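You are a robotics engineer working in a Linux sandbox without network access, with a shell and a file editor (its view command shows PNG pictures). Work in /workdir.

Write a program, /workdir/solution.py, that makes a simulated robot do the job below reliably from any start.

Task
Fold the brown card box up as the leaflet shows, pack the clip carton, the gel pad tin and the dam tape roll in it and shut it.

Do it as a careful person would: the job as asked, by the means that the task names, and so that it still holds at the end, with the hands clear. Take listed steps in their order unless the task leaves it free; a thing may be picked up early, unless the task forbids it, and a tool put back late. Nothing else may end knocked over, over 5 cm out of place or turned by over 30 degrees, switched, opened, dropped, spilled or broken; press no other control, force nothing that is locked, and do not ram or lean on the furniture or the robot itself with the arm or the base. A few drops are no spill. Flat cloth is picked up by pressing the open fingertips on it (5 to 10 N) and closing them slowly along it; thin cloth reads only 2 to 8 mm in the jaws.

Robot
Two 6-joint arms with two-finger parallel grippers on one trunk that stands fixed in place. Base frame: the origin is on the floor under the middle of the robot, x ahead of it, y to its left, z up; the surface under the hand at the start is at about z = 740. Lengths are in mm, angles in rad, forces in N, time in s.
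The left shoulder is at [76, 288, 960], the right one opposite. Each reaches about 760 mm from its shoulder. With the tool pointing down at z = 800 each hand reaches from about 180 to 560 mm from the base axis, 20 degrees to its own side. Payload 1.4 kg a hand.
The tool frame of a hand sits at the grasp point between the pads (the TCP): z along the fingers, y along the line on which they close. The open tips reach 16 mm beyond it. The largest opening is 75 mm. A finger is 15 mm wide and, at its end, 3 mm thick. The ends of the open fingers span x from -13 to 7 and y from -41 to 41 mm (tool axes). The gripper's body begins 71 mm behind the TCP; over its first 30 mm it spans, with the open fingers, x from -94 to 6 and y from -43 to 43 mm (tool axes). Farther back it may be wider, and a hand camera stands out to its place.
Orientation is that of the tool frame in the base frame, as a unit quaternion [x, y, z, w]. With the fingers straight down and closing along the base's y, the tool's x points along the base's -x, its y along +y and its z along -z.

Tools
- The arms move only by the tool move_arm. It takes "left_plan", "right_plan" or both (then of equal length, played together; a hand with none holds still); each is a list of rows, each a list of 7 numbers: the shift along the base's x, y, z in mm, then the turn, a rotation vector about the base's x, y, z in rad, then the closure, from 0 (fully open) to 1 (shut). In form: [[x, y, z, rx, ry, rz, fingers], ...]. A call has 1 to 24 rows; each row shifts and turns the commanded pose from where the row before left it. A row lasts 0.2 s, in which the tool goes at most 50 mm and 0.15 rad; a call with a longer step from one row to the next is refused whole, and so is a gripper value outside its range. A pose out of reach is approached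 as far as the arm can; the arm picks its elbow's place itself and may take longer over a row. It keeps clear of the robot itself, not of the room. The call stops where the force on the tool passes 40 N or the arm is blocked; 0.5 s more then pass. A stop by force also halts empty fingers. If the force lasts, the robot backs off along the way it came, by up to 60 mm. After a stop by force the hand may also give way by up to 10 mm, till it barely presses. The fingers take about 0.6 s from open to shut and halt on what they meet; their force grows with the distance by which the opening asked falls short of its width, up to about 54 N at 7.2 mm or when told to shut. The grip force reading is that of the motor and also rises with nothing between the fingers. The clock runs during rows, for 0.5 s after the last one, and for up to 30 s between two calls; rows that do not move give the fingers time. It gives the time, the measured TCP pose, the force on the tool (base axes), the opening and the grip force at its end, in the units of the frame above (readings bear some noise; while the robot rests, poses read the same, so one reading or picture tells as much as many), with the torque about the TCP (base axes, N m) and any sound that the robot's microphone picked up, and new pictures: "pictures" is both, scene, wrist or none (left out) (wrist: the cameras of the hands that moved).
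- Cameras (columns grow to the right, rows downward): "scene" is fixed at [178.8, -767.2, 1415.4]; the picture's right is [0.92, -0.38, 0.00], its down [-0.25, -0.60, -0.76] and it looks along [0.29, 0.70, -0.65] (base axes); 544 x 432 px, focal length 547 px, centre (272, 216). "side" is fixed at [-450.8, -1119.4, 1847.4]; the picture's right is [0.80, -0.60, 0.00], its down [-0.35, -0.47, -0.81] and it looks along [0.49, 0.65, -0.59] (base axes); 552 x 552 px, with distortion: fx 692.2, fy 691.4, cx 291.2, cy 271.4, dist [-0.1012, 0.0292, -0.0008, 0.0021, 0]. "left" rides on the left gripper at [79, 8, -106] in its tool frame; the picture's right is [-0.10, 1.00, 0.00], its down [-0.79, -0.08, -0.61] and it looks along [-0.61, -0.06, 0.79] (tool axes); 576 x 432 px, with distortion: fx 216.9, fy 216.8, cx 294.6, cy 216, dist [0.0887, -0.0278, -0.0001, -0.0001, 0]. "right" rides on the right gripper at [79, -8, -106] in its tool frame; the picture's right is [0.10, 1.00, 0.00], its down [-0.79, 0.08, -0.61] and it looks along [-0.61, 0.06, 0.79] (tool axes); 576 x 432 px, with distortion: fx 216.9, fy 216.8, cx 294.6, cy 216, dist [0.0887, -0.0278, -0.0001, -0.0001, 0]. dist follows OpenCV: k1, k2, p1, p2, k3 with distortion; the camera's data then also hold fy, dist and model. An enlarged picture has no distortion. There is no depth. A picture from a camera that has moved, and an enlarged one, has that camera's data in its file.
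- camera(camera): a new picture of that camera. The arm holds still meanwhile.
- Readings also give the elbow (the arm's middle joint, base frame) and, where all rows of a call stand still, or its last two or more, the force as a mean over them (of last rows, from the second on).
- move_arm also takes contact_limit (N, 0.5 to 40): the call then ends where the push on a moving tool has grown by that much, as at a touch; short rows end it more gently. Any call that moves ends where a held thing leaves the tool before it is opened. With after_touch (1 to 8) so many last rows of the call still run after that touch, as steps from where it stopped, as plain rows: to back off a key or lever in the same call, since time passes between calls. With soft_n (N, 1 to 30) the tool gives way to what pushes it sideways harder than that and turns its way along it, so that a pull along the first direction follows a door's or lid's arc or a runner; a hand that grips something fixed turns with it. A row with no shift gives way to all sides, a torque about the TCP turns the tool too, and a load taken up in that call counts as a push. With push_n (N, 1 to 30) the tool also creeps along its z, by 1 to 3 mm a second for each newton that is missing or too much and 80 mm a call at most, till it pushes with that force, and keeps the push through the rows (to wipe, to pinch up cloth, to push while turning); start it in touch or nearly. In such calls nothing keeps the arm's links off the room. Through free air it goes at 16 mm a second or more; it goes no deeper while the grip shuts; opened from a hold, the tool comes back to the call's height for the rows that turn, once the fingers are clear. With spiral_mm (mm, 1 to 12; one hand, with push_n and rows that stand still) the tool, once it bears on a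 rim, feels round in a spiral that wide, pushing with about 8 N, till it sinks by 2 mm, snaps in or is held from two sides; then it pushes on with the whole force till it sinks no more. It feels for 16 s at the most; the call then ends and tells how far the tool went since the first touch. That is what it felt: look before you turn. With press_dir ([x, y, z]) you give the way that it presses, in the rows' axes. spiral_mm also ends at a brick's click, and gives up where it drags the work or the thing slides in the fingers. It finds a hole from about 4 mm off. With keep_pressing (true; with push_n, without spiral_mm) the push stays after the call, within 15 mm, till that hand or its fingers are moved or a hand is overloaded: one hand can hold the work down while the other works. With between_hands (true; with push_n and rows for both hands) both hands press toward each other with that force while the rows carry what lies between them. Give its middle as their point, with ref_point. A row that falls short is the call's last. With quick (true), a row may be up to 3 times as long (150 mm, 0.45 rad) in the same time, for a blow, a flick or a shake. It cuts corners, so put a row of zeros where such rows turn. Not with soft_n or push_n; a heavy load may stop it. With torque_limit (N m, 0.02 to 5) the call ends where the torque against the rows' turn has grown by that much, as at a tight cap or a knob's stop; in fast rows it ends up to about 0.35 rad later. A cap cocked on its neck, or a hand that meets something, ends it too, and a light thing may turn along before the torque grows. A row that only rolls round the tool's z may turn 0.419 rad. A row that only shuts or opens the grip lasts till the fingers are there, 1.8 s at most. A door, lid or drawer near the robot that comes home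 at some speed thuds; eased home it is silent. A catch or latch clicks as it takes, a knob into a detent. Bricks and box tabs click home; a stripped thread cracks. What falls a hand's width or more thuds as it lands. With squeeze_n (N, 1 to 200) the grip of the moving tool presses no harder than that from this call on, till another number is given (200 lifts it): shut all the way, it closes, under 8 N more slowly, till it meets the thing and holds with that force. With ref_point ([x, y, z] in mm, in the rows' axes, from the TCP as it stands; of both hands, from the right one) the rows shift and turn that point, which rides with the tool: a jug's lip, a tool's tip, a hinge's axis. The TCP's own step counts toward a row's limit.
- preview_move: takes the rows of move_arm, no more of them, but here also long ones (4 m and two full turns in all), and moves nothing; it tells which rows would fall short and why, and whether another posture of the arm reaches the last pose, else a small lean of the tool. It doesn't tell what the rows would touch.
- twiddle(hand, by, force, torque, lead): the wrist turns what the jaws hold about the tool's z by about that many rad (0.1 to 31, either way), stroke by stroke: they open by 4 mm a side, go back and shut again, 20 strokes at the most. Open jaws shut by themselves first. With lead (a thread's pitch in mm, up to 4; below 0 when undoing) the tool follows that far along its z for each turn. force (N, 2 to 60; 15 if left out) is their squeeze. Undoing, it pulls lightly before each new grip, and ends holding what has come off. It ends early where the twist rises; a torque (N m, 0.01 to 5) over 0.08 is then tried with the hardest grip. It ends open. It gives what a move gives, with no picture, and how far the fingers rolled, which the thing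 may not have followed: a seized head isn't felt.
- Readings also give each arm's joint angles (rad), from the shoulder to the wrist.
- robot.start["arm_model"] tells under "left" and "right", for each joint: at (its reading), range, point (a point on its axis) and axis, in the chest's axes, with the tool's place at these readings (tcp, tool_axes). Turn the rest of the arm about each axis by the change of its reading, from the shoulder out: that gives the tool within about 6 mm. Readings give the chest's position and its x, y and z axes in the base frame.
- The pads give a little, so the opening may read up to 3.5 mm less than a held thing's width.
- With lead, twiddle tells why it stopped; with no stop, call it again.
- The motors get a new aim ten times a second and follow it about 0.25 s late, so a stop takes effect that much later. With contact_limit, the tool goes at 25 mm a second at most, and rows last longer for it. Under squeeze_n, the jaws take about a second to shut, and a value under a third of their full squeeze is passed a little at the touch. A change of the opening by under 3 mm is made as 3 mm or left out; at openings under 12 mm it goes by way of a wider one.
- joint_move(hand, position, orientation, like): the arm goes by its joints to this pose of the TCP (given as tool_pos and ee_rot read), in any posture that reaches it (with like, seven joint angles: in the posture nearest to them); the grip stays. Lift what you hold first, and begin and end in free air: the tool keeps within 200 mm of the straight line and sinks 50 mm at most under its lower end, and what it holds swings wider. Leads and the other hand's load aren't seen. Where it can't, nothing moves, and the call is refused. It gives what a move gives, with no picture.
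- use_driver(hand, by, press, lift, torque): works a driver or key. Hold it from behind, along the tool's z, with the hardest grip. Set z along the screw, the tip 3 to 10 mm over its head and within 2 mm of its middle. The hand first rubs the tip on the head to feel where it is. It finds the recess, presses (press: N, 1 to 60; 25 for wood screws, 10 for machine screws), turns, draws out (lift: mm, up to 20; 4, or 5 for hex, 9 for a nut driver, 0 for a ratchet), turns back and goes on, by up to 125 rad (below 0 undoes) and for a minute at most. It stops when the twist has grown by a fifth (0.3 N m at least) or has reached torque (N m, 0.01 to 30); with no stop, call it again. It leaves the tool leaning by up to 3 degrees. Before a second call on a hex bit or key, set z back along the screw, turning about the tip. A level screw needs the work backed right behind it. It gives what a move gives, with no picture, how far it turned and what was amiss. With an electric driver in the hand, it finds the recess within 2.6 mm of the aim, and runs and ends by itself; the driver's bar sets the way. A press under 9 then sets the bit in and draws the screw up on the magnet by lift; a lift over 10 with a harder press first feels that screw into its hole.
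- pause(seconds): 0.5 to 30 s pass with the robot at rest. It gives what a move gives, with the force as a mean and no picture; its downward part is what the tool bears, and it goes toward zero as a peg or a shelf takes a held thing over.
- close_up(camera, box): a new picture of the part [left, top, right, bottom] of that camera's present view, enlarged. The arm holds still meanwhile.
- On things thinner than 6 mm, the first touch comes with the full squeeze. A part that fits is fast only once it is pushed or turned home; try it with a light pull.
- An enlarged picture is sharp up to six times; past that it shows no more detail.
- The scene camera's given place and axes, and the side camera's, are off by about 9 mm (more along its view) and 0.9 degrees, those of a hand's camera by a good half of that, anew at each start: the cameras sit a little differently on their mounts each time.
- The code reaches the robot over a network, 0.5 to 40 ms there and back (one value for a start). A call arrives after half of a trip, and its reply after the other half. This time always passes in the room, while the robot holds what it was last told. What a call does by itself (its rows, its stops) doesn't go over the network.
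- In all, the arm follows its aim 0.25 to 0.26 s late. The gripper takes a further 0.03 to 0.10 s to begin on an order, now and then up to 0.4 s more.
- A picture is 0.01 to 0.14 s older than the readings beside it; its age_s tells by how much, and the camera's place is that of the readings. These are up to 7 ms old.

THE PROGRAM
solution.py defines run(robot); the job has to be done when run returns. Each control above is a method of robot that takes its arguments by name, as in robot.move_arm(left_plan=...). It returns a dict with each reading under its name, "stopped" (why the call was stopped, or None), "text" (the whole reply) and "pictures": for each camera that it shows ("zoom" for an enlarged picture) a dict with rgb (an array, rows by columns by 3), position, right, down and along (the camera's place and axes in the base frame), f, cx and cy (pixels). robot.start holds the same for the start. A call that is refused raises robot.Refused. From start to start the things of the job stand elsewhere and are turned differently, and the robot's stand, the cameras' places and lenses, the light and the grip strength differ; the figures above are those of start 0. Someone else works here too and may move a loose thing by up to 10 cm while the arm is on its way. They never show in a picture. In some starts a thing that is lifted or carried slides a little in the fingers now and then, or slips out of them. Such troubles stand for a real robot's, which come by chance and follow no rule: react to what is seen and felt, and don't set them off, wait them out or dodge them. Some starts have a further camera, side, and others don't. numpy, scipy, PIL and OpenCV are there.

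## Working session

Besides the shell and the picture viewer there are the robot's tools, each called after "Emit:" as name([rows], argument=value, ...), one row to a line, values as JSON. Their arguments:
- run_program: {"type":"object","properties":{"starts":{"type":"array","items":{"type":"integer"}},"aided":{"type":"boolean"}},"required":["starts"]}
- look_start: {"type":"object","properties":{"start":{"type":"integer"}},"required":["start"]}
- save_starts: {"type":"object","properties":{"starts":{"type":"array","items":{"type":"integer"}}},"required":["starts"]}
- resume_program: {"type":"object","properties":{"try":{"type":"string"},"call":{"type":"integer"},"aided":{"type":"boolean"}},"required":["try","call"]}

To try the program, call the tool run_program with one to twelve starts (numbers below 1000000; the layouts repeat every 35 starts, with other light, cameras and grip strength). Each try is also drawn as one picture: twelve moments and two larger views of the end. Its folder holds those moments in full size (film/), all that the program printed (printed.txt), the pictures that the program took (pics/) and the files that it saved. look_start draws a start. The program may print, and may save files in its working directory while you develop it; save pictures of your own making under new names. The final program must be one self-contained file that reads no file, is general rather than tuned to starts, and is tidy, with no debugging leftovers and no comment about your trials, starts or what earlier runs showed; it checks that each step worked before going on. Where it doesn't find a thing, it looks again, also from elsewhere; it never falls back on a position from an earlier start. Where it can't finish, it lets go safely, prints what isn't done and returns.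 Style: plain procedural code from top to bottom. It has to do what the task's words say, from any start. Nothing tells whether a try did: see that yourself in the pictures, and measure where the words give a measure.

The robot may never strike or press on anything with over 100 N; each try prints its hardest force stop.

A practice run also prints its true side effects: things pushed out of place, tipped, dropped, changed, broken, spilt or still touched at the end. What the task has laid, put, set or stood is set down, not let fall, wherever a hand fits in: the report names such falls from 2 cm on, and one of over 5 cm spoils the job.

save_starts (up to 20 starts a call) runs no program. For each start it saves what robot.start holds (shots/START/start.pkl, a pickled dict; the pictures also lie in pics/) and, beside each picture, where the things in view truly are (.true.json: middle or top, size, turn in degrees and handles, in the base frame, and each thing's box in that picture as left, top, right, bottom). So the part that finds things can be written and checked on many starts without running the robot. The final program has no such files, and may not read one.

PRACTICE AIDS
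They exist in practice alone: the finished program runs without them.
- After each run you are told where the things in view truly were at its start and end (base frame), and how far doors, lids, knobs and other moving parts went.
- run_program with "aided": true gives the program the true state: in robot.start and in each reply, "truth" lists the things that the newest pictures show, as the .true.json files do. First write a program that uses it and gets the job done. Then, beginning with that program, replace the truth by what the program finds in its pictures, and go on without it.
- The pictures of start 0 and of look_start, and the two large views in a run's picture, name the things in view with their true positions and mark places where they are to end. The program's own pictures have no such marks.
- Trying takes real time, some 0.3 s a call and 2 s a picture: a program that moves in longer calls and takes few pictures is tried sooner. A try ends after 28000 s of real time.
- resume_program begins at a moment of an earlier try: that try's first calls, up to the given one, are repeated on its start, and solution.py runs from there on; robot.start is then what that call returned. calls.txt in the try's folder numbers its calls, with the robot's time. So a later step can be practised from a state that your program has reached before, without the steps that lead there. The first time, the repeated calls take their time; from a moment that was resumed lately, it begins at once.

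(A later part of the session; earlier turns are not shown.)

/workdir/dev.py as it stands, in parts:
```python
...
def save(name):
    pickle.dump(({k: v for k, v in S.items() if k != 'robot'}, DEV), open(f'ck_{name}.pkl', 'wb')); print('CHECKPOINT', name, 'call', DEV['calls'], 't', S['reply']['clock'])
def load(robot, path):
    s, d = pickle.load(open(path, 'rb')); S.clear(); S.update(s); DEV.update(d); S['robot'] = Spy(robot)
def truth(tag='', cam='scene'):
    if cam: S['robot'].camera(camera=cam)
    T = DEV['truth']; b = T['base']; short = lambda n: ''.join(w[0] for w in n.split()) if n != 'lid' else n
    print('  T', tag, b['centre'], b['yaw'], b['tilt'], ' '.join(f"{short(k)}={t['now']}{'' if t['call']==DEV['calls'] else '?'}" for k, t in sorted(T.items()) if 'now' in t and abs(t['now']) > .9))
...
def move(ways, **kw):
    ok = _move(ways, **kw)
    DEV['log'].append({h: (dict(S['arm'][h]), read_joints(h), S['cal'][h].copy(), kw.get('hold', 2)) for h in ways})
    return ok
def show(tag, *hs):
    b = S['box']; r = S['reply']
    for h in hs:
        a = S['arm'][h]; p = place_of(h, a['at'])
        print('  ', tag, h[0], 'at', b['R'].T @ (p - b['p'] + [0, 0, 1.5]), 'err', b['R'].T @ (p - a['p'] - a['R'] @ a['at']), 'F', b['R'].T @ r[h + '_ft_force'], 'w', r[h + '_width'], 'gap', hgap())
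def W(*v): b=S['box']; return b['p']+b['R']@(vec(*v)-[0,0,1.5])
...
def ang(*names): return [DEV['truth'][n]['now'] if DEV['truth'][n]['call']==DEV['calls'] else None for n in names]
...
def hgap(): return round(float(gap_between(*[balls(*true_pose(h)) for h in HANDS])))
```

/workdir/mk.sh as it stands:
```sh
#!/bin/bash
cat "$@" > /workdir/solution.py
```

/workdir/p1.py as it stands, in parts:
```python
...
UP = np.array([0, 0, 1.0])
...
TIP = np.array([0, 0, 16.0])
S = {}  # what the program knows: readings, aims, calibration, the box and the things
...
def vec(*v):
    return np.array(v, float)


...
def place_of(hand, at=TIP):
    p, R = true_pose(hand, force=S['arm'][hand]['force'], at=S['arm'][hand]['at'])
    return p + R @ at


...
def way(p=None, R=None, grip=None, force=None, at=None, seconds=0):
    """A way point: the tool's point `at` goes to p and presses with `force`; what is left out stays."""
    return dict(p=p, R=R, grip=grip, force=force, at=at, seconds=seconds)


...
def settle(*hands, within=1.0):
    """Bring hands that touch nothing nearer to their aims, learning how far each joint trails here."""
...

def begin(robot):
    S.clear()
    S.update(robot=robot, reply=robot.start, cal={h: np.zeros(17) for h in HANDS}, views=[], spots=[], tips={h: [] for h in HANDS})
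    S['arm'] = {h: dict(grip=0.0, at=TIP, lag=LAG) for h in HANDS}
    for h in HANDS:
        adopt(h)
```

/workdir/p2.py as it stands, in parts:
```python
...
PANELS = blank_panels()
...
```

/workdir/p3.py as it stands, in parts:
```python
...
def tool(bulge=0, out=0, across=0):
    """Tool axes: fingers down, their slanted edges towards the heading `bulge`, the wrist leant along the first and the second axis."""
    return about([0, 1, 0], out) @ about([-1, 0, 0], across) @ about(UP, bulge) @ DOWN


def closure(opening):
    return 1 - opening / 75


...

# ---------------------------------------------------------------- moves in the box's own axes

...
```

```bash
cd /workdir; ls start0/pics shots/0 shots/0/pics runs | head -80; python -c "
import json
d=json.load(open('shots/12/pics/000_scene.true.json'))
print(json.dumps(d,indent=0)[:6000].replace('\n',' '))
"
```

```text
runs:
002_start0
004_start7
005_start0
006_start7
007_start7
008_start7
009_start7
010_start7
011_start7
012_start7
013_start4
013_start7
014_start7
015_start7
016_start7
017_start4
018_start4
019_start15
019_start21
019_start7
020_start15
020_start21
020_start7
021_start15
022_start15
023_start12
024_start12
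025_start15
026_start15
027_start15
028_start15
029_start15
030_start15
031_start15
032_start15
033_start15
034_start12

shots/0:
pics
start.pkl

shots/0/pics:
000_left.json
000_left.png
000_left.true.json
000_right.json
000_right.png
000_right.true.json
000_scene.json
000_scene.png
000_scene.true.json
000_side.json
000_side.png
000_side.true.json

start0/pics:
000_left.json
000_left.png
000_right.json
000_right.png
000_scene.json
000_scene.png
000_side.json
000_side.png
{ "time_s": 0.0, "things": [ { "name": "brown card box", "centre": [ 316.0, -39.0, 741.0 ], "size": [ 173.0, 138.0, 3.0 ], "yaw": -86.0, "tilt": 0, "foot_top_z": [ 740.0, 743.0 ], "box": [ 231, 212, 305, 283 ] }, { "name": "clip carton", "centre": [ 433.0, -305.0, 750.0 ], "size": [ 70.0, 45.0, 21.0 ], "yaw": 31.0, "tilt": 0, "foot_top_z": [ 740.0, 761.0 ], "box": [ 352, 169, 381, 189 ] }, { "name": "brown card box inside", "top": [ 318.0, -39.0, 743.0 ], "size": [ 146.0, 101.0 ], "yaw": -86.0 }, { "name": "gel pad tin", "centre": [ 323.0, -341.0, 749.0 ], "size": [ 51.0, 51.0, 19.0 ], "yaw": -97.0, "tilt": 0, "foot_top_z": [ 740.0, 759.0 ] }, { "name": "dam tape roll", "centre": [ 405.0, 160.0, 749.0 ], "size": [ 54.0, 54.0, 18.0 ], "yaw": -166.0, "tilt": 0, "foot_top_z": [ 740.0, 758.0 ], "box": [ 162, 207, 187, 231 ] }, { "name": "brown card box left side", "centre": [ 308.0, 72.0, 741.0 ], "moves": "turns", "axis": [ 1.0, 0.07, 0.0 ], "pivot": [ 310.0, 47.0, 741.0 ], "now": 0.0, "shut_open": [ 90.0, 0.0 ] }, { "name": "brown card box left front ear", "centre": [ 214.0, 65.0, 741.0 ], "handles": [ [ 192.0, 53.0, 741.0 ] ], "moves": "turns", "axis": [ -0.07, 1.0, 0.0 ], "pivot": [ 243.0, 68.0, 741.0 ], "now": -0.0, "shut_open": [ 90.0, 0.0 ], "box": [ 212, 282, 234, 310 ] }, { "name": "brown card box front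 wall", "centre": [ 223.0, -46.0, 741.0 ], "moves": "turns", "axis": [ -0.07, 1.0, 0.0 ], "pivot": [ 247.0, -44.0, 741.0 ], "now": -0.0, "shut_open": [ 90.0, 0.0 ], "box": [ 231, 270, 309, 305 ] }, { "name": "brown card box wall top", "centre": [ 195.0, -48.0, 741.0 ], "moves": "turns", "axis": [ -0.07, 1.0, 0.0 ], "pivot": [ 199.0, -48.0, 741.0 ], "now": -0.0, "shut_open": [ 90.0, 0.0 ], "box": [ 236, 291, 308, 307 ] }, { "name": "brown card box inner wall", "centre": [ 168.0, -50.0, 741.0 ], "handles": [ [ 152.0, -51.0, 741.0 ] ], "moves": "turns", "axis": [ -0.07, 1.0, 0.0 ], "pivot": [ 192.0, -48.0, 741.0 ], "now": -0.0, "shut_open": [ 90.0, 0.0 ], "box": [ 237, 294, 310, 319 ] }, { "name": "brown card box left back ear", "centre": [ 401.0, 78.0, 741.0 ], "handles": [ [ 423.0, 70.0, 741.0 ] ], "moves": "turns", "axis": [ 0.07, -1.0, 0.0 ], "pivot": [ 374.0, 77.0, 741.0 ], "now": 0.0, "shut_open": [ 90.0, 0.0 ], "box": [ 200, 203, 218, 228 ] }, { "name": "brown card box back wall", "centre": [ 410.0, -33.0, 741.0 ], "moves": "turns", "axis": [ 0.07, -1.0, 0.0 ], "pivot": [ 385.0, -34.0, 741.0 ], "now": -0.0, "shut_open": [ 90.0, 0.0 ], "box": [ 218, 192, 293, 220 ] }, { "name": "brown card box right side", "centre": [ 324.0, -150.0, 741.0 ], "moves": "turns", "axis": [ -1.0, -0.07, 0.0 ], "pivot": [ 322.0, -126.0, 741.0 ], "now": 0.0, "shut_open": [ 90.0, 0.0 ], "box": [ 294, 210, 324, 269 ] }, { "name": "brown card box right front ear", "centre": [ 229.0, -157.0, 741.0 ], "handles": [ [ 206.0, -154.0, 741.0 ] ], "moves": "turns", "axis": [ -0.07, 1.0, 0.0 ], "pivot": [ 259.0, -155.0, 741.0 ], "now": -0.0, "shut_open": [ 90.0, 0.0 ], "box": [ 305, 265, 327, 294 ] }, { "name": "brown card box left lid wing", "centre": [ 494.0, 74.0, 741.0 ], "handles": [ [ 504.0, 89.0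, 741.0 ] ], "moves": "turns", "axis": [ 1.0, 0.07, 0.0 ], "pivot": [ 492.0, 55.0, 741.0 ], "now": 0.0, "shut_open": [ 90.0, 0.0 ], "box": [ 196, 155, 220, 202 ] }, { "name": "brown card box right back ear", "centre": [ 417.0, -143.0, 741.0 ], "handles": [ [ 438.0, -138.0, 741.0 ] ], "moves": "turns", "axis": [ 0.07, -1.0, 0.0 ], "pivot": [ 390.0, -146.0, 741.0 ], "now": 0.0, "shut_open": [ 90.0, 0.0 ], "box": [ 291, 188, 313, 213 ] } ] }
```

View /workdir/start0/pics/000_scene.png

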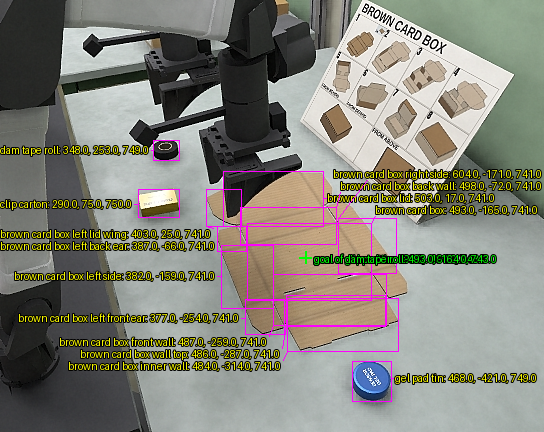

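```bash
cd /workdir; ls -la pics | head -60; ls runs/002_start0 runs/002_start0/pics
```

```text
total 19024
drwxr-xr-x 2 agent agent    4096 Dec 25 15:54 .
drwxr-xr-x 7 agent agent    4096 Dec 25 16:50 ..
-rw-r--r-- 1 agent agent 1762488 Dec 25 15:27 g1.png
-rw-r--r-- 1 agent agent 1621638 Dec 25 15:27 g2.png
-rw-r--r-- 1 agent agent 1561278 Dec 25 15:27 g3.png
-rw-r--r-- 1 agent agent 2460322 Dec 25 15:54 lay0.png
-rw-r--r-- 1 agent agent 2282098 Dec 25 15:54 lay1.png
-rw-r--r-- 1 agent agent 1380031 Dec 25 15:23 rect.png
-rw-r--r-- 1 agent agent 1356720 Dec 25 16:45 s.png
-rw-r--r-- 1 agent agent 4239760 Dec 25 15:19 scenes0.png
-rw-r--r-- 1 agent agent 2786224 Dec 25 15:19 scenes12.png
runs/002_start0:
calls.txt
film
film.png
pics
printed.txt
solution.py

runs/002_start0/pics:
000_left.json
000_left.png
000_right.json
000_right.png
000_scene.json
000_scene.png
000_side.json
000_side.png
001_zoom.json
001_zoom.png
002_zoom.json
002_zoom.png
003_zoom.json
003_zoom.png
004_zoom.json
004_zoom.png
005_zoom.json
005_zoom.png
006_zoom.json
006_zoom.png
007_zoom.json
007_zoom.png
008_zoom.json
008_zoom.png
```

View /workdir/runs/002_start0/pics/001_zoom.png

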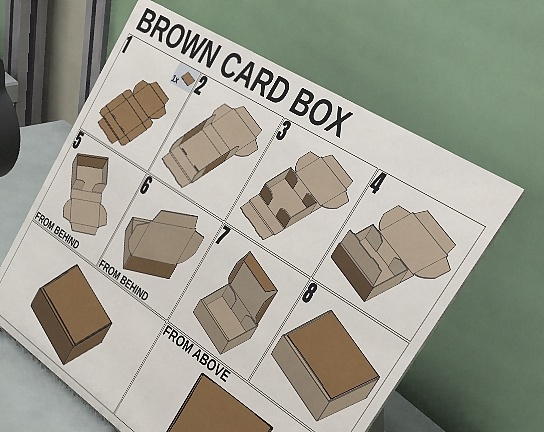

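View /workdir/runs/002_start0/pics/002_zoom.png

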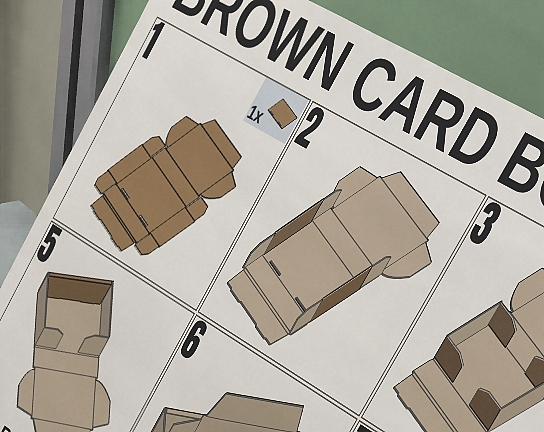

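View /workdir/runs/002_start0/pics/003_zoom.png

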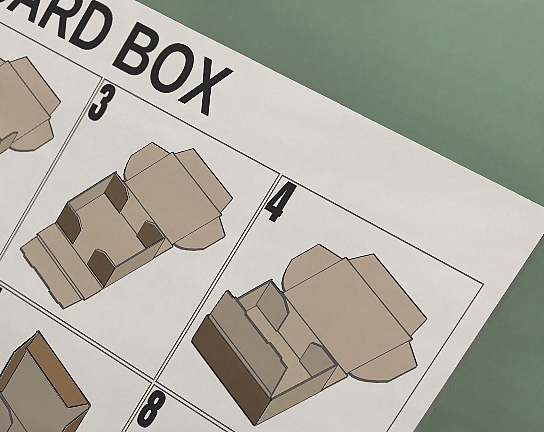

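```bash
cd /workdir; cat runs/034_start12/printed.txt; cat runs/034_start12/calls.txt | cut -c1-160 | tail -40; ls runs/034_start12/pics | tail -30; cat sheet.py
```

```text
   above r at [79.2 29.5 10.2] err [ 0.2 -0.5  0.2] F [ 0.2 -1.1 -3.4] w 61.0 gap 434
   down r at [80.7 28.7  1.7] err [ 1.7 -1.3 -1.3] F [-3.1  1.9 21.7] w 60.8 gap 435
   pinched r at [80.6 28.7  1.6] err [ 1.6 -1.3 -1.4] F [-0.9 -1.7 21.7] w 55.4 gap 435
  T  [317.0, -42.0, 741.0] -86.0 0 
   rolled r at [84.6 28.5  0.1] err [ 5.6 -1.5 -2.9] F [ 5.7 -4.2 20.5] w 44.6 gap 329
  T  [317.0, -40.0, 741.0] -86.0 0 rs=38.3
   rolled r at [84.7 28.3 -0.3] err [ 5.7 -1.7 -3.3] F [ 6.8 -4.6 20.9] w 44.0 gap 301
  T  [317.0, -40.0, 741.0] -86.0 0 rs=52.9
  T open [316.0, -40.0, 741.0] -86.0 0 rs=23.9
   around r at [110.8  21.7  15.4] err [ 0.8 -8.3 -1.6] F [2.9 0.4 4.4] w 32.4 gap 531
  T  [317.0, -40.0, 741.0] -86.0 0 rs=23.9
   gripped r at [105.4  26.1  16.7] err [-4.6 -3.9 -0.3] F [1.2 0.4 3.7] w 2.2 gap 526
  T  [319.0, -35.0, 742.0] -87.0 0 rs=34.1
   at 90 r at [82.2 28.  27.9] err [-4.3 -2.   0.4] F [ 2.5 -4.6  6.4] w 2.2 gap 396
[0.31, -0.02, 0.2]
  T  [318.0, -33.0, 741.0] -85.0 0 rs=87.9
  T free [318.0, -36.0, 741.0] -86.0 0 rs=44.0
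   at 110 r at [75.5 28.5 21.8] err [-2.1 -1.5 -4.1] F [ 4.7 -3.8  5.1] w 1.9 gap 338
[0.12, 0.27, 0.12]
  T  [321.0, -35.0, 741.0] -85.0 0 rs=108.6
  T free [319.0, -42.0, 741.0] -86.0 0 rs=55.6
   at 130 r at [66.4 28.9 15.9] err [-3.4 -1.1 -5.5] F [ 7.1 -5.   6.1] w 1.9 gap 285
[0.08, 0.31, 0.02]
  T  [322.0, -31.0, 741.0] -85.0 0 rs=128.6
  T free [318.0, -41.0, 741.0] -86.0 0 rs=66.9
Traceback (most recent call last):
  File "solution.py", line 783, in run
    move({F:[arc(t,26,force=-6*UP) for t in np.linspace(t0,t1,int(abs(t1-t0)/10)+2)[1:]]},hold=3); show(f'at {t1}',F); print(S['reply'][F+'_wrist_torque']); truth(cam=F)
    ~~~~^^^^^^^^^^^^^^^^^^^^^^^^^^^^^^^^^^^^^^^^^^^^^^^^^^^^^^^^^^^^^^^^^^^^^^^^^^^^^^^^^^^^^^^^^
  File "solution.py", line 741, in move
    ok = _move(ways, **kw)
  File "solution.py", line 218, in move
    plan = {h: aims(h, path) for h, path in sample(ways, speed, turn).items()}
               ~~~~^^^^^^^^^
  File "solution.py", line 206, in aims
    raise Trouble(f'the {hand} hand does not reach {np.round(state["p"])}')
<run_path>.Trouble: the right hand does not reach [351. -93. 770.]
12 55.0 s move_arm
13 60.9 s move_arm
14 67.2 s move_arm
15 71.5 s move_arm
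16 74.3 s move_arm
17 75.4 s move_arm
18 76.5 s move_arm
19 78.6 s move_arm
20 85.4 s move_arm
21 85.4 s camera
22 88.4 s move_arm
23 88.4 s camera
24 90.4 s move_arm
25 90.4 s camera
26 92.5 s move_arm
27 94.3 s move_arm
28 94.3 s camera
29 95.8 s move_arm
30 99.4 s move_arm
31 99.4 s camera
32 101.7 s move_arm
33 101.8 s camera
34 105.6 s move_arm
35 105.6 s camera
36 108.1 s move_arm
37 109.7 s move_arm
38 109.7 s camera
39 111.4 s move_arm
40 115.0 s move_arm
41 115.0 s camera
42 117.9 s move_arm
43 119.5 s move_arm
44 119.5 s camera
45 121.2 s move_arm
46 125.2 s move_arm
47 125.2 s camera
48 128.6 s move_arm
49 130.1 s move_arm
50 130.1 s camera
51 131.8 s move_arm
034_right.json
034_right.png
036_right.json
036_right.png
038_right.json
038_right.png
042_right.json
042_right.png
046_right.json
046_right.png
049_right.json
049_right.png
051_right.json
051_right.png
055_right.json
055_right.png
059_right.json
059_right.png
062_right.json
062_right.png
066_right.json
066_right.png
070_right.json
070_right.png
import sys,glob,cv2,numpy as np,os
def last():
    return sorted(glob.glob('/workdir/runs/*'),key=os.path.getmtime)[-1]
a=sys.argv[1:]
d=last() if not a or a[0]=='-' else glob.glob(f'/workdir/runs/{a[0]}_*')[0]
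fs=[f for f in sorted(glob.glob(d+'/pics/*.png')) if not os.path.basename(f).startswith('000')]
sel=a[1] if len(a)>1 else ':'
fs=eval('fs['+sel+']') if ':' in sel else [fs[int(i)] for i in sel.split(',')]
cols=int(a[2]) if len(a)>2 else 3; sc=float(a[3]) if len(a)>3 else 1
ims=[]
for f in fs:
    im=cv2.imread(f); im=cv2.resize(im,(int(544*sc),int(432*sc)),interpolation=cv2.INTER_AREA); im=(255*(im/255.)**0.8).astype(np.uint8)
    cv2.putText(im,os.path.basename(f)[:-4],(3,14),0,.5,(0,0,255),1); ims.append(im)
while len(ims)%cols: ims.append(np.zeros_like(ims[0]))
cv2.imwrite('/workdir/pics/s.png',np.vstack([np.hstack(ims[i:i+cols]) for i in range(0,len(ims),cols)]))
print(d,len(fs))
```

View /workdir/runs/034_start12/film.png

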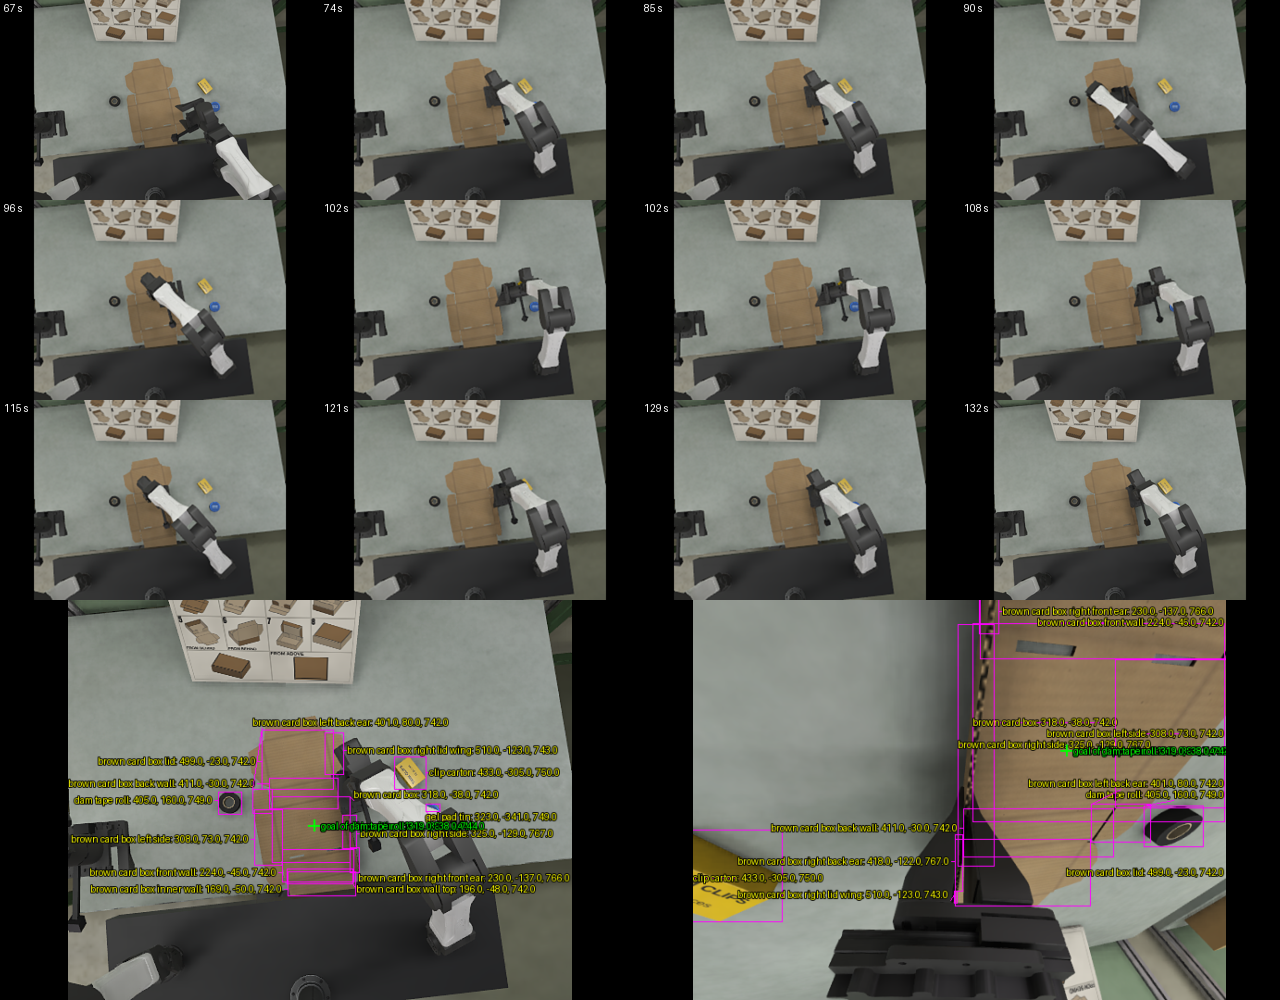

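```bash
cd /workdir; python - <<'E'
s=open('p3.py').read()
i=s.index("# ---------------------------------------------------------------- moves in the box's own axes")
s=s[:i]+'''# ---------------------------------------------------------------- moves about a crease

def work_at(name):
    """Take a panel's crease as the origin of `local`. Gives the hand on that panel's side, then the other."""
    _, point, axis, _ = PANELS[name]
    along = S['box']['R'] @ [*axis, 0]
    out = np.cross(UP, along)
    along = along * np.sign(along[0])
    S['origin'], S['axes'] = S['box']['p'] + S['box']['R'] @ [*point, 0], np.column_stack([out, along, UP])
    return ('left', 'right') if out[1] > 0 else ('right', 'left')


def local(p=None, R=None, grip=None, force=None, at=None, seconds=0):
    """A way point in the crease's axes: out along the flat panel, along the crease away from the robot, and up."""
    axes = S['axes']
    mirror = vec(1, np.sign(np.linalg.det(axes)), 1)
    return way(None if p is None else S['origin'] + axes @ p, None if R is None else axes @ R * mirror, grip,
               None if force is None else axes @ force, None if at is None else at * mirror, seconds)


def local_place(hand):
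    return (place_of(hand, S['arm'][hand]['at']) - S['origin']) @ S['axes']


def polar(radius, degrees, along=0):
    return vec(radius * np.cos(np.radians(degrees)), along, radius * np.sin(np.radians(degrees)))


def pad_corner(R, opening, side):
    """In the tool's axes, the lowest point of the pad's end on the finger that lies towards `side`."""
    return vec(6 * np.clip(-R[2, 0] / 0.1, -1, 1), np.sign(R[:, 1] @ side) * opening / 2, 16)


def kept(degrees):
    """The angle to which a crease springs back from a bend."""
    return max(0, 0.57 * (degrees - 11))


def spring(length, degrees, rest=0):
    """The moment (N mm) that bends a crease of this length so far."""
    return 0.09 * length * max(0, degrees - max(rest, kept(degrees)))
'''
open('p3.py','w').write(s)
d=open('dev.py').read()
i=d.index('def show('); j=d.index('def W(')
d=d[:i]+'''def show(tag, *hs):
    r = S['reply']; A = S['axes']
    print('  ', tag, *[f"| {h[0]} at {local_place(h)} err {(place_of(h, S['arm'][h]['at']) - S['arm'][h]['p'] - S['arm'][h]['R'] @ S['arm'][h]['at']) @ A} F {np.array(r[h + '_ft_force']) @ A} w {r[h + '_width']}" for h in hs], 'gap', hgap())
'''+d[j:]
open('dev.py','w').write(d)
E
cat > p4.py <<'E'


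def pry_up(hand, width, along):
    """Raise a flat panel's edge: one fingertip bears just inside the crease, the other nips the edge and rolls over it."""
    R, opening = tool(90, 4), width + 13
    move({hand: [local([-7.5, along, 70], R, closure(opening), np.zeros(3), pad_corner(R, opening, [-1, 0, 0])), local([-7.5, along, 9])]})
    settle(hand)
    move({hand: [local([-7.5, along, 1.5]), local(force=-20 * UP)]}, speed=30)
    move({hand: local(grip=1)}, hold=6, squeeze_n=12)
    opening = S['reply'][hand + '_width']
    move({hand: local([-7.5, along, 1.5], tool(90, -45), at=pad_corner(R, opening, [-1, 0, 0]))}, turn=0.4)
    show('pried', hand); truth(cam=hand)
    move({hand: local([-7.5, along, 1.5], tool(90, -22))}, turn=0.4)
    move({hand: local([-7.5, along, 1.5], grip=closure(70), at=pad_corner(R, 70, [-1, 0, 0]), force=-3 * UP, seconds=0.8)}, squeeze_n=200)
    move({hand: [local(force=np.zeros(3)), local([-7.5, along, 70])]})


def hold_down(hand, place, lean=30):
    """Press the card onto the table with both fingertips."""
    R = tool(0, -lean, 0)
    move({hand: [local(place + 80 * UP, R, closure(50), np.zeros(3), TIP), local(place + 12 * UP)]})
    move({hand: [local(place + 4 * UP), local(force=-22 * UP)]}, speed=40)
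E
cat > x4.py <<'E'
def run(robot):
    load(robot,'/workdir/runs/023_start12/ck_cal.pkl')
    F,H=work_at('right side'); v=30
    pry_up(F,49.5,v)
    r=41
    move({F:[local([70,v,70],tool(90,50),1,at=TIP),local(polar(r,9,v)+[20,0,0])]})
    hold_down(H,vec(-125,v,0)); show('hold',H); save('pried')
    def push(t): return local(polar(r,t-6,v),tool(90,np.interp(t,[50,160],[50,15])),force=polar(spring(133,t,20)/r,t+90))
    def back(t): return local(force=[0.4*spring(133,t,20)/r*np.sin(np.radians(t)),0,-22])
    move({F:local(polar(r,9,v))},speed=40); show('under',F); truth(cam=F)
    t0=15
    for t1 in (50,90,130,160):
        ts=np.linspace(t0,t1,5)[1:]; t0=t1
        move({F:[push(t) for t in ts],H:[back(t) for t in ts]},speed=40,hold=3); show(f'at {t1}',F,H); truth(cam=F)
    S['robot'].pause(seconds=20); truth('20s',cam=F)
    ts=np.linspace(160,70,6)[1:]
    move({F:[local(polar(r,t-6,v),force=polar(spring(133,t,86)/r,t+90)) for t in ts],H:local(force=-22*UP)},speed=60); truth('free',cam=F)
    move({F:local([40,v,90]),H:[local(force=np.zeros(3)),local([-125,v,90])]}); truth('end')
E
./mk.sh p1.py p2.py p3.py p4.py dev.py x4.py; python dry.py -v
```

```text
dry ok   line 732 ['r m=0.53 x=184'] gap=419 [array([ 355., -148.,  764.])]
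   line 734 ['r m=0.98 x=249'] gap=434 [array([ 355., -148.,  757.])]
   line 735 ['r m=0.99 x=249'] gap=435 [array([ 355., -148.,  757.])]
   line 737 ['r m=0.14 x=242'] gap=303 [array([ 354., -127.,  776.])]
   line 739 ['r m=0.24 x=242'] gap=311 [array([ 354., -139.,  770.])]
   line 740 ['r m=0.62 x=245'] gap=362 [array([ 355., -142.,  771.])]
   line 741 ['r m=0.42 x=245'] gap=353 [array([ 355., -142.,  839.])]
   line 816 ['r m=0.52 x=246'] gap=378 [array([ 358., -196.,  758.])]
   line 747 ['l m=0.48 x=171'] gap=170 [array([345.,   9., 767.])]
   line 748 ['l m=1.08 x=279'] gap=167 [array([345.,   9., 759.])]
   line 820 ['r m=0.66 x=256'] gap=148 [array([ 357., -176.,  758.])]
   line 824 ['r m=0.65 x=255', 'l m=1.08 x=279'] gap=131 [array([ 356., -165.,  780.]), array([345.,   9., 759.])]
   line 824 ['r m=0.71 x=252', 'l m=1.08 x=279'] gap=102 [array([ 354., -137.,  795.]), array([345.,   9., 759.])]
   line 824 ['r m=0.94 x=249', 'l m=1.08 x=279'] gap=70 [array([ 352., -107.,  790.]), array([345.,   9., 759.])]
   line 824 ['r m=1.02 x=246', 'l m=1.08 x=279'] gap=35 [array([351., -91., 775.]), array([345.,   9., 759.])]
   line 827 ['r m=0.95 x=247', 'l m=1.08 x=279'] gap=39 [array([ 355., -145.,  794.]), array([345.,   9., 759.])]
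   line 828 ['r m=0.76 x=250', 'l m=1.05 x=279'] gap=97 [array([ 356., -167.,  847.]), array([345.,   9., 845.])]
```

Emit:
resume_program(try="023_start12", call=15, aided=true)

```text
start 12: the program ran to its end; ended at 139 s after 29 calls; force stops 0; side effects: none; picture: runs/035_start12/film.png
truly, at the start (base frame, mm): brown card box middle [316.0, -39.0, 741.0], turned -86.0 degrees; clip carton middle [433.0, -305.0, 750.0], turned 31.0 degrees; brown card box inside top [318.0, -39.0, 743.0], turned -86.0 degrees; gel pad tin middle [323.0, -341.0, 749.0], turned -97.0 degrees; dam tape roll middle [405.0, 160.0, 749.0], turned -166.0 degrees; brown card box left side middle [308.0, 72.0, 741.0], turned to 0.0 degrees (shut 90.0, open 0.0); brown card box left front ear middle [214.0, 65.0, 741.0], turned to -0.0 degrees (shut 90.0, open 0.0); brown card box front wall middle [223.0, -46.0, 741.0], turned to -0.0 degrees (shut 90.0, open 0.0); brown card box wall top middle [195.0, -48.0, 741.0], turned to -0.0 degrees (shut 90.0, open 0.0); brown card box inner wall middle [168.0, -50.0, 741.0], turned to -0.0 degrees (shut 90.0, open 0.0); brown card box left back ear middle [401.0, 78.0, 741.0], turned to 0.0 degrees (shut 90.0, open 0.0); brown card box back wall middle [410.0, -33.0, 741.0], turned to -0.0 degrees (shut 90.0, open 0.0); brown card box right side middle [324.0, -150.0, 741.0], turned to 0.0 degrees (shut 90.0, open 0.0); brown card box right front ear middle [229.0, -157.0, 741.0], turned to -0.0 degrees (shut 90.0, open 0.0); brown card box left lid wing middle [494.0, 74.0, 741.0], turned to 0.0 degrees (shut 90.0, open 0.0); brown card box right back ear middle [417.0, -143.0, 741.0], turned to 0.0 degrees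 (shut 90.0, open 0.0)
truly, at the end (base frame, mm): brown card box middle [316.0, -41.0, 741.0], turned -86.0 degrees; clip carton middle [433.0, -305.0, 750.0], turned 31.0 degrees; brown card box inside top [318.0, -41.0, 743.0], turned -86.0 degrees; gel pad tin middle [323.0, -341.0, 749.0], turned -97.0 degrees; dam tape roll middle [405.0, 160.0, 749.0], turned -166.0 degrees; brown card box right side middle [324.0, -146.0, 757.0], turned to 39.1 degrees (shut 90.0, open 0.0); brown card box right back ear middle [417.0, -139.0, 757.0], turned to 0.1 degrees (shut 90.0, open 0.0); brown card box left side middle [309.0, 70.0, 742.0], turned to 0.2 degrees (shut 90.0, open 0.0); brown card box back wall middle [410.0, -34.0, 742.0], turned to 0.1 degrees (shut 90.0, open 0.0); brown card box left back ear middle [402.0, 77.0, 742.0], turned to 0.2 degrees (shut 90.0, open 0.0); brown card box right front ear middle [229.0, -153.0, 757.0], turned to -0.0 degrees (shut 90.0, open 0.0); brown card box front wall middle [223.0, -47.0, 742.0], turned to 0.3 degrees (shut 90.0, open 0.0); brown card box left front ear middle [214.0, 63.0, 742.0], turned to 0.2 degrees (shut 90.0, open 0.0); brown card box lid middle [498.0, -28.0, 742.0], turned to -0.1 degrees (shut 90.0, open 0.0); brown card box wall top middle [195.0, -49.0, 742.0], turned to -0.0 degrees (shut 90.0, open 0.0); brown card box right lid wing middle [508.0, -128.0, 742.0], turned to 0.0 degrees (shut 90.0, open 0.0)
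truly, parts that move: brown card box left side turns from 90 (shut) to 0 (open) degrees: 0 at the start, 0 to 0.2 on the way, 0.2 at the end; brown card box left front ear turns from 90 (shut) to 0 (open) degrees: -0 at the start, -0 to 0.2 on the way, 0.2 at the end; brown card box front wall turns from 90 (shut) to 0 (open) degrees: -0 at the start, -0 to 0.3 on the way, 0.3 at the end; brown card box wall top turns from 90 (shut) to 0 (open) degrees: -0 at the start, -0 to -0 on the way, -0 at the end; brown card box inner wall turns from 90 (shut) to 0 (open) degrees: -0 at the start, -0 to -0 on the way, -0 at the end; brown card box left back ear turns from 90 (shut) to 0 (open) degrees: 0 at the start, 0 to 0.2 on the way, 0.2 at the end; brown card box back wall turns from 90 (shut) to 0 (open) degrees: -0 at the start, -0 to 0.2 on the way, 0.1 at the end; brown card box right side turns from 90 (shut) to 0 (open) degrees: 0 at the start, 0 to 70.9 on the way, 39.1 at the end
   pried | r at [-1.6 29.8 -2.7] err [ 5.9 -0.2 -4.2] F [ 6.4 -4.1 20.3] w 44.8 gap 310
  T  [317.0, -41.0, 741.0] -86.0 0 rs=48.2
   hold | l at [-131.9   27.2    1.6] err [-6.9 -2.8 -2.4] F [-2.5  0.8 26. ] w 50.0 gap 173
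CHECKPOINT pried call 28 t 103.3
   under | r at [40.4 26.9  3. ] err [-0.1 -3.1 -3.4] F [ 1.8  3.9 -3.1] w 0.0 gap 155
  T  [316.0, -40.0, 741.0] -86.0 0 rs=20.6
   at 50 | r at [17.1 26.9 37. ] err [-12.4  -3.1   8.6] F [ 4.1  4.7 -5.5] w 0.0 | l at [-129.8   29.     3.3] err [-4.8 -1.  -0.7] F [-4.3  0.2 26.8] w 50.0 gap 121
  T  [316.0, -40.0, 741.0] -86.0 0 rs=70.9
   at 90 | r at [-38.6  25.   66.6] err [-42.9  -5.   25.9] F [ 1.1 -1.8 -2.8] w 0.0 | l at [-128.1   29.2    4.5] err [-3.1 -0.8  0.5] F [-6.2  0.1 28.4] w 50.0 gap 59
  T  [316.0, -40.0, 741.0] -86.0 0 rs=39.2
   at 130 | r at [-61.8  21.5  32.9] err [-38.9  -8.5  -1.1] F [ 2.3 -3.7  3. ] w 0.0 | l at [-127.9   29.3    4.8] err [-2.9 -0.7  0.8] F [-5.9 -0.  28. ] w 50.0 gap 40
  T  [316.0, -40.0, 741.0] -86.0 0 rs=39.2
   at 160 | r at [-57.3  22.5   1.2] err [-20.4  -7.5 -16.8] F [ 4.  -4.7  8. ] w 0.0 | l at [-130.1   28.3    3.1] err [-5.1 -1.7 -0.9] F [-4.6  1.6 27.6] w 50.0 gap 26
  T  [316.0, -40.0, 741.0] -86.0 0 rs=39.2
  T 20s [316.0, -41.0, 741.0] -86.0 0 rs=39.1
  T free [316.0, -41.0, 741.0] -86.0 0 rs=39.1
  T end [316.0, -41.0, 741.0] -86.0 0 rs=39.1
```

```bash
cd /workdir; cat > x4.py <<'E'
def run(robot):
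    load(robot,'/workdir/runs/035_start12/ck_pried.pkl')
    F,H=work_at('right side'); v=30
    r=38
    def push(t): return local(polar(r,t-6,v),tool(90,np.interp(t,[50,160],[50,15])))
    move({F:local(polar(r,9,v))},speed=40); show('under',F); truth(cam=F)
    t0=15
    for t1 in (50,90,130,160,170):
        ts=np.linspace(t0,t1,5)[1:]; t0=t1
        move({F:[push(t) for t in ts]},speed=40,hold=3); show(f'at {t1}',F,H); truth(cam=F)
    for f in (3,6):
        move({F:local(force=-f*UP)},hold=3); show(f'f {f}',F); truth(cam=F)
    S['robot'].pause(seconds=20); truth('20s',cam=F)
    ts=np.linspace(160,70,6)[1:]
    move({F:[local(polar(r,t-6,v),force=np.zeros(3)) for t in ts]},speed=60); truth('free',cam=F)
    move({F:local([40,v,90]),H:[local(force=np.zeros(3)),local([-125,v,90])]}); truth('end')
    S['robot'].pause(seconds=20); truth('20s',cam=F)
E
./mk.sh p1.py p2.py p3.py p4.py dev.py x4.py; python dry.py
```

```text
dry ok
```

Emit:
resume_program(try="035_start12", call=28, aided=true)

```text
start 12: the program ran to its end; ended at 163 s after 24 calls; force stops 0; side effects: none; picture: runs/036_start12/film.png
truly, at the start (base frame, mm): brown card box middle [316.0, -39.0, 741.0], turned -86.0 degrees; clip carton middle [433.0, -305.0, 750.0], turned 31.0 degrees; brown card box inside top [318.0, -39.0, 743.0], turned -86.0 degrees; gel pad tin middle [323.0, -341.0, 749.0], turned -97.0 degrees; dam tape roll middle [405.0, 160.0, 749.0], turned -166.0 degrees; brown card box left side middle [308.0, 72.0, 741.0], turned to 0.0 degrees (shut 90.0, open 0.0); brown card box left front ear middle [214.0, 65.0, 741.0], turned to -0.0 degrees (shut 90.0, open 0.0); brown card box front wall middle [223.0, -46.0, 741.0], turned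 to -0.0 degrees (shut 90.0, open 0.0); brown card box wall top middle [195.0, -48.0, 741.0], turned to -0.0 degrees (shut 90.0, open 0.0); brown card box inner wall middle [168.0, -50.0, 741.0], turned to -0.0 degrees (shut 90.0, open 0.0); brown card box left back ear middle [401.0, 78.0, 741.0], turned to 0.0 degrees (shut 90.0, open 0.0); brown card box back wall middle [410.0, -33.0, 741.0], turned to -0.0 degrees (shut 90.0, open 0.0); brown card box right side middle [324.0, -150.0, 741.0], turned to 0.0 degrees (shut 90.0, open 0.0); brown card box right front ear middle [229.0, -157.0, 741.0], turned to -0.0 degrees (shut 90.0, open 0.0); brown card box left lid wing middle [494.0, 74.0, 741.0], turned to 0.0 degrees (shut 90.0, open 0.0); brown card box right back ear middle [417.0, -143.0, 741.0], turned to 0.0 degrees (shut 90.0, open 0.0)
truly, at the end (base frame, mm): brown card box middle [316.0, -40.0, 741.0], turned -86.0 degrees; clip carton middle [433.0, -305.0, 750.0], turned 31.0 degrees; brown card box inside top [318.0, -40.0, 743.0], turned -86.0 degrees; gel pad tin middle [323.0, -341.0, 749.0], turned -97.0 degrees; dam tape roll middle [405.0, 160.0, 749.0], turned -166.0 degrees; brown card box right side middle [323.0, -127.0, 766.0], turned to 88.9 degrees (shut 90.0, open 0.0); brown card box right back ear middle [415.0, -129.0, 766.0], turned to -18.7 degrees (shut 90.0, open 0.0); brown card box left side middle [308.0, 71.0, 742.0], turned to 0.2 degrees (shut 90.0, open 0.0); brown card box back wall middle [410.0, -33.0, 742.0], turned to 0.1 degrees (shut 90.0, open 0.0); brown card box left back ear middle [401.0, 77.0, 742.0], turned to 0.2 degrees (shut 90.0, open 0.0); brown card box right front ear middle [230.0, -143.0,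 766.0], turned to -18.7 degrees (shut 90.0, open 0.0); brown card box front wall middle [223.0, -47.0, 742.0], turned to 0.1 degrees (shut 90.0, open 0.0); brown card box left front ear middle [214.0, 64.0, 742.0], turned to 0.2 degrees (shut 90.0, open 0.0); brown card box lid middle [498.0, -27.0, 742.0], turned to -0.1 degrees (shut 90.0, open 0.0); brown card box right lid wing middle [509.0, -127.0, 742.0], turned to 0.0 degrees (shut 90.0, open 0.0); brown card box wall top middle [195.0, -49.0, 742.0], turned to -0.0 degrees (shut 90.0, open 0.0)
truly, parts that move: brown card box left side turns from 90 (shut) to 0 (open) degrees: 0 at the start, 0 to 0.2 on the way, 0.2 at the end; brown card box left front ear turns from 90 (shut) to 0 (open) degrees: -0 at the start, -0 to 0.2 on the way, 0.2 at the end; brown card box front wall turns from 90 (shut) to 0 (open) degrees: -0 at the start, -0 to 0.3 on the way, 0.1 at the end; brown card box wall top turns from 90 (shut) to 0 (open) degrees: -0 at the start, -0 to -0 on the way, -0 at the end; brown card box inner wall turns from 90 (shut) to 0 (open) degrees: -0 at the start, -0 to -0 on the way, -0 at the end; brown card box left back ear turns from 90 (shut) to 0 (open) degrees: 0 at the start, 0 to 0.2 on the way, 0.2 at the end; brown card box back wall turns from 90 (shut) to 0 (open) degrees: -0 at the start, -0 to 0.2 on the way, 0.1 at the end; brown card box right side turns from 90 (shut) to 0 (open) degrees: 0 at the start, 0 to 149.3 on the way, 88.9 at the end
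   under | r at [37.5 27.2  2.6] err [ 0.  -2.8 -3.3] F [ 1.1  3.6 -3.2] w 0.0 gap 152
  T  [316.0, -40.0, 741.0] -86.0 0 rs=20.9
   at 50 | r at [28.9 26.6 20.2] err [ 1.5 -3.4 -6.2] F [ 2.7  2.6 -5.2] w 0.0 | l at [-131.8   27.     1.7] err [-6.8 -3.  -2.3] F [-1.9  0.4 25.7] w 50.0 gap 138
  T  [316.0, -40.0, 741.0] -86.0 0 rs=42.8
   at 90 | r at [16.2 28.1 29.1] err [12.3 -1.9 -8.7] F [ 5.2 -1.3 -3.2] w 0.0 | l at [-131.8   27.1    1.7] err [-6.8 -2.9 -2.3] F [-0.9  0.9 26.6] w 50.0 gap 122
  T  [316.0, -40.0, 741.0] -86.0 0 rs=65.6
   at 130 | r at [-10.4  27.5  28.7] err [10.8 -2.5 -2.8] F [ 5.8 -5.4  2.2] w 0.0 | l at [-131.8   27.     1.5] err [-6.8 -3.  -2.5] F [-2.7  0.4 27.2] w 50.0 gap 83
  T  [316.0, -40.0, 741.0] -86.0 0 rs=114.2
   at 160 | r at [-21.   27.6  21.8] err [13.2 -2.4  5.1] F [ 6.2 -5.5  6.5] w 0.0 | l at [-131.9   27.1    1.5] err [-6.9 -2.9 -2.5] F [-2.5  1.  27. ] w 50.0 gap 51
  T  [316.0, -40.0, 741.0] -86.0 0 rbe=-3.2 rfe=-3.2 rs=136.2
   at 170 | r at [-22.6  27.7  19.9] err [13.9 -2.3  9.4] F [ 6.4 -3.4  8.8] w 0.0 | l at [-131.9   27.2    1.6] err [-6.9 -2.8 -2.4] F [-2.   0.6 26.5] w 50.0 gap 49
  T  [316.0, -40.0, 741.0] -86.0 0 rbe=-10.7 rfe=-10.7 rs=139.9
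   f 3 | r at [-23.3  27.5  18.9] err [13.2 -2.5  8.4] F [ 7.3 -3.3 11.9] w 0.0 gap 48
  T  [316.0, -40.0, 741.0] -86.0 0 rbe=-16.0 rfe=-16.0 rs=142.1
   f 6 | r at [-24.2  27.6  17.5] err [12.3 -2.4  7.1] F [ 6.  -4.6 15.4] w 0.0 gap 48
  T  [316.0, -40.0, 741.0] -86.0 0 rbe=-22.2 rfe=-22.3 rs=144.6
  T 20s [316.0, -40.0, 741.0] -86.0 0 rbe=-39.0 rfe=-39.0 rs=149.3
  T free [316.0, -40.0, 741.0] -86.0 0 rbe=-18.7 rfe=-18.7 rs=88.9
  T end [316.0, -40.0, 741.0] -86.0 0 rbe=-18.7 rfe=-18.7 rs=88.9
  T 20s [316.0, -40.0, 741.0] -86.0 0 rbe=-18.7 rfe=-18.7 rs=88.9
```

```bash
cd /workdir; python - <<'E'
s=open('p3.py').read()
s=s.replace("return 0.09 * length","return 0.032 * length")
open('p3.py','w').write(s)
s=open('p1.py').read()
s=s.replace('''def begin(robot):''','''def insist(hand, most=12, within=1.5, rounds=4):
    """Press the harder towards the aim the more the hand falls short of it. Gives what is still missing."""
    arm = S['arm'][hand]
    for i in range(rounds + 1):
        miss = arm['p'] + arm['R'] @ arm['at'] - place_of(hand, arm['at'])
        if np.linalg.norm(miss) < within or i == rounds:
            return miss
        force = arm['force'] + 0.3 * miss
        move({hand: way(force=force * min(1, most / np.linalg.norm(force)))})


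def begin(robot):''')
open('p1.py','w').write(s)
E
cat > x4.py <<'E'
def run(robot):
    load(robot,'/workdir/runs/035_start12/ck_pried.pkl')
    F,H=work_at('right side'); v=30
    r=36
    def push(t,rest): return local(polar(r,t-7,v),tool(90,np.interp(t,[50,160],[50,15])),force=polar(spring(133,t,rest)/r,t+90))
    move({F:local(polar(r,9,v))},speed=40)
    t0=15; rest=20
    for wait in (0,5,10,30,60,120):
        move({F:[push(t,rest) for t in np.linspace(t0,132,8)[1:]]},speed=60,hold=3); show(f'at',F); truth(cam=F)
        if wait: insist(F); show('ins',F)
        while wait>0: S['robot'].pause(seconds=min(wait,30)); wait-=30
        truth('held',cam=F)
        t0=55
        move({F:[local(polar(r,t-7,v),tool(90,np.interp(t,[50,160],[50,15])),force=np.zeros(3)) for t in np.linspace(132,t0,6)[1:]]},speed=60); truth('free',cam=F)
        rest=ang('right side')[0]
E
./mk.sh p1.py p2.py p3.py p4.py dev.py x4.py; python dry.py
```

```text
dry ok
```

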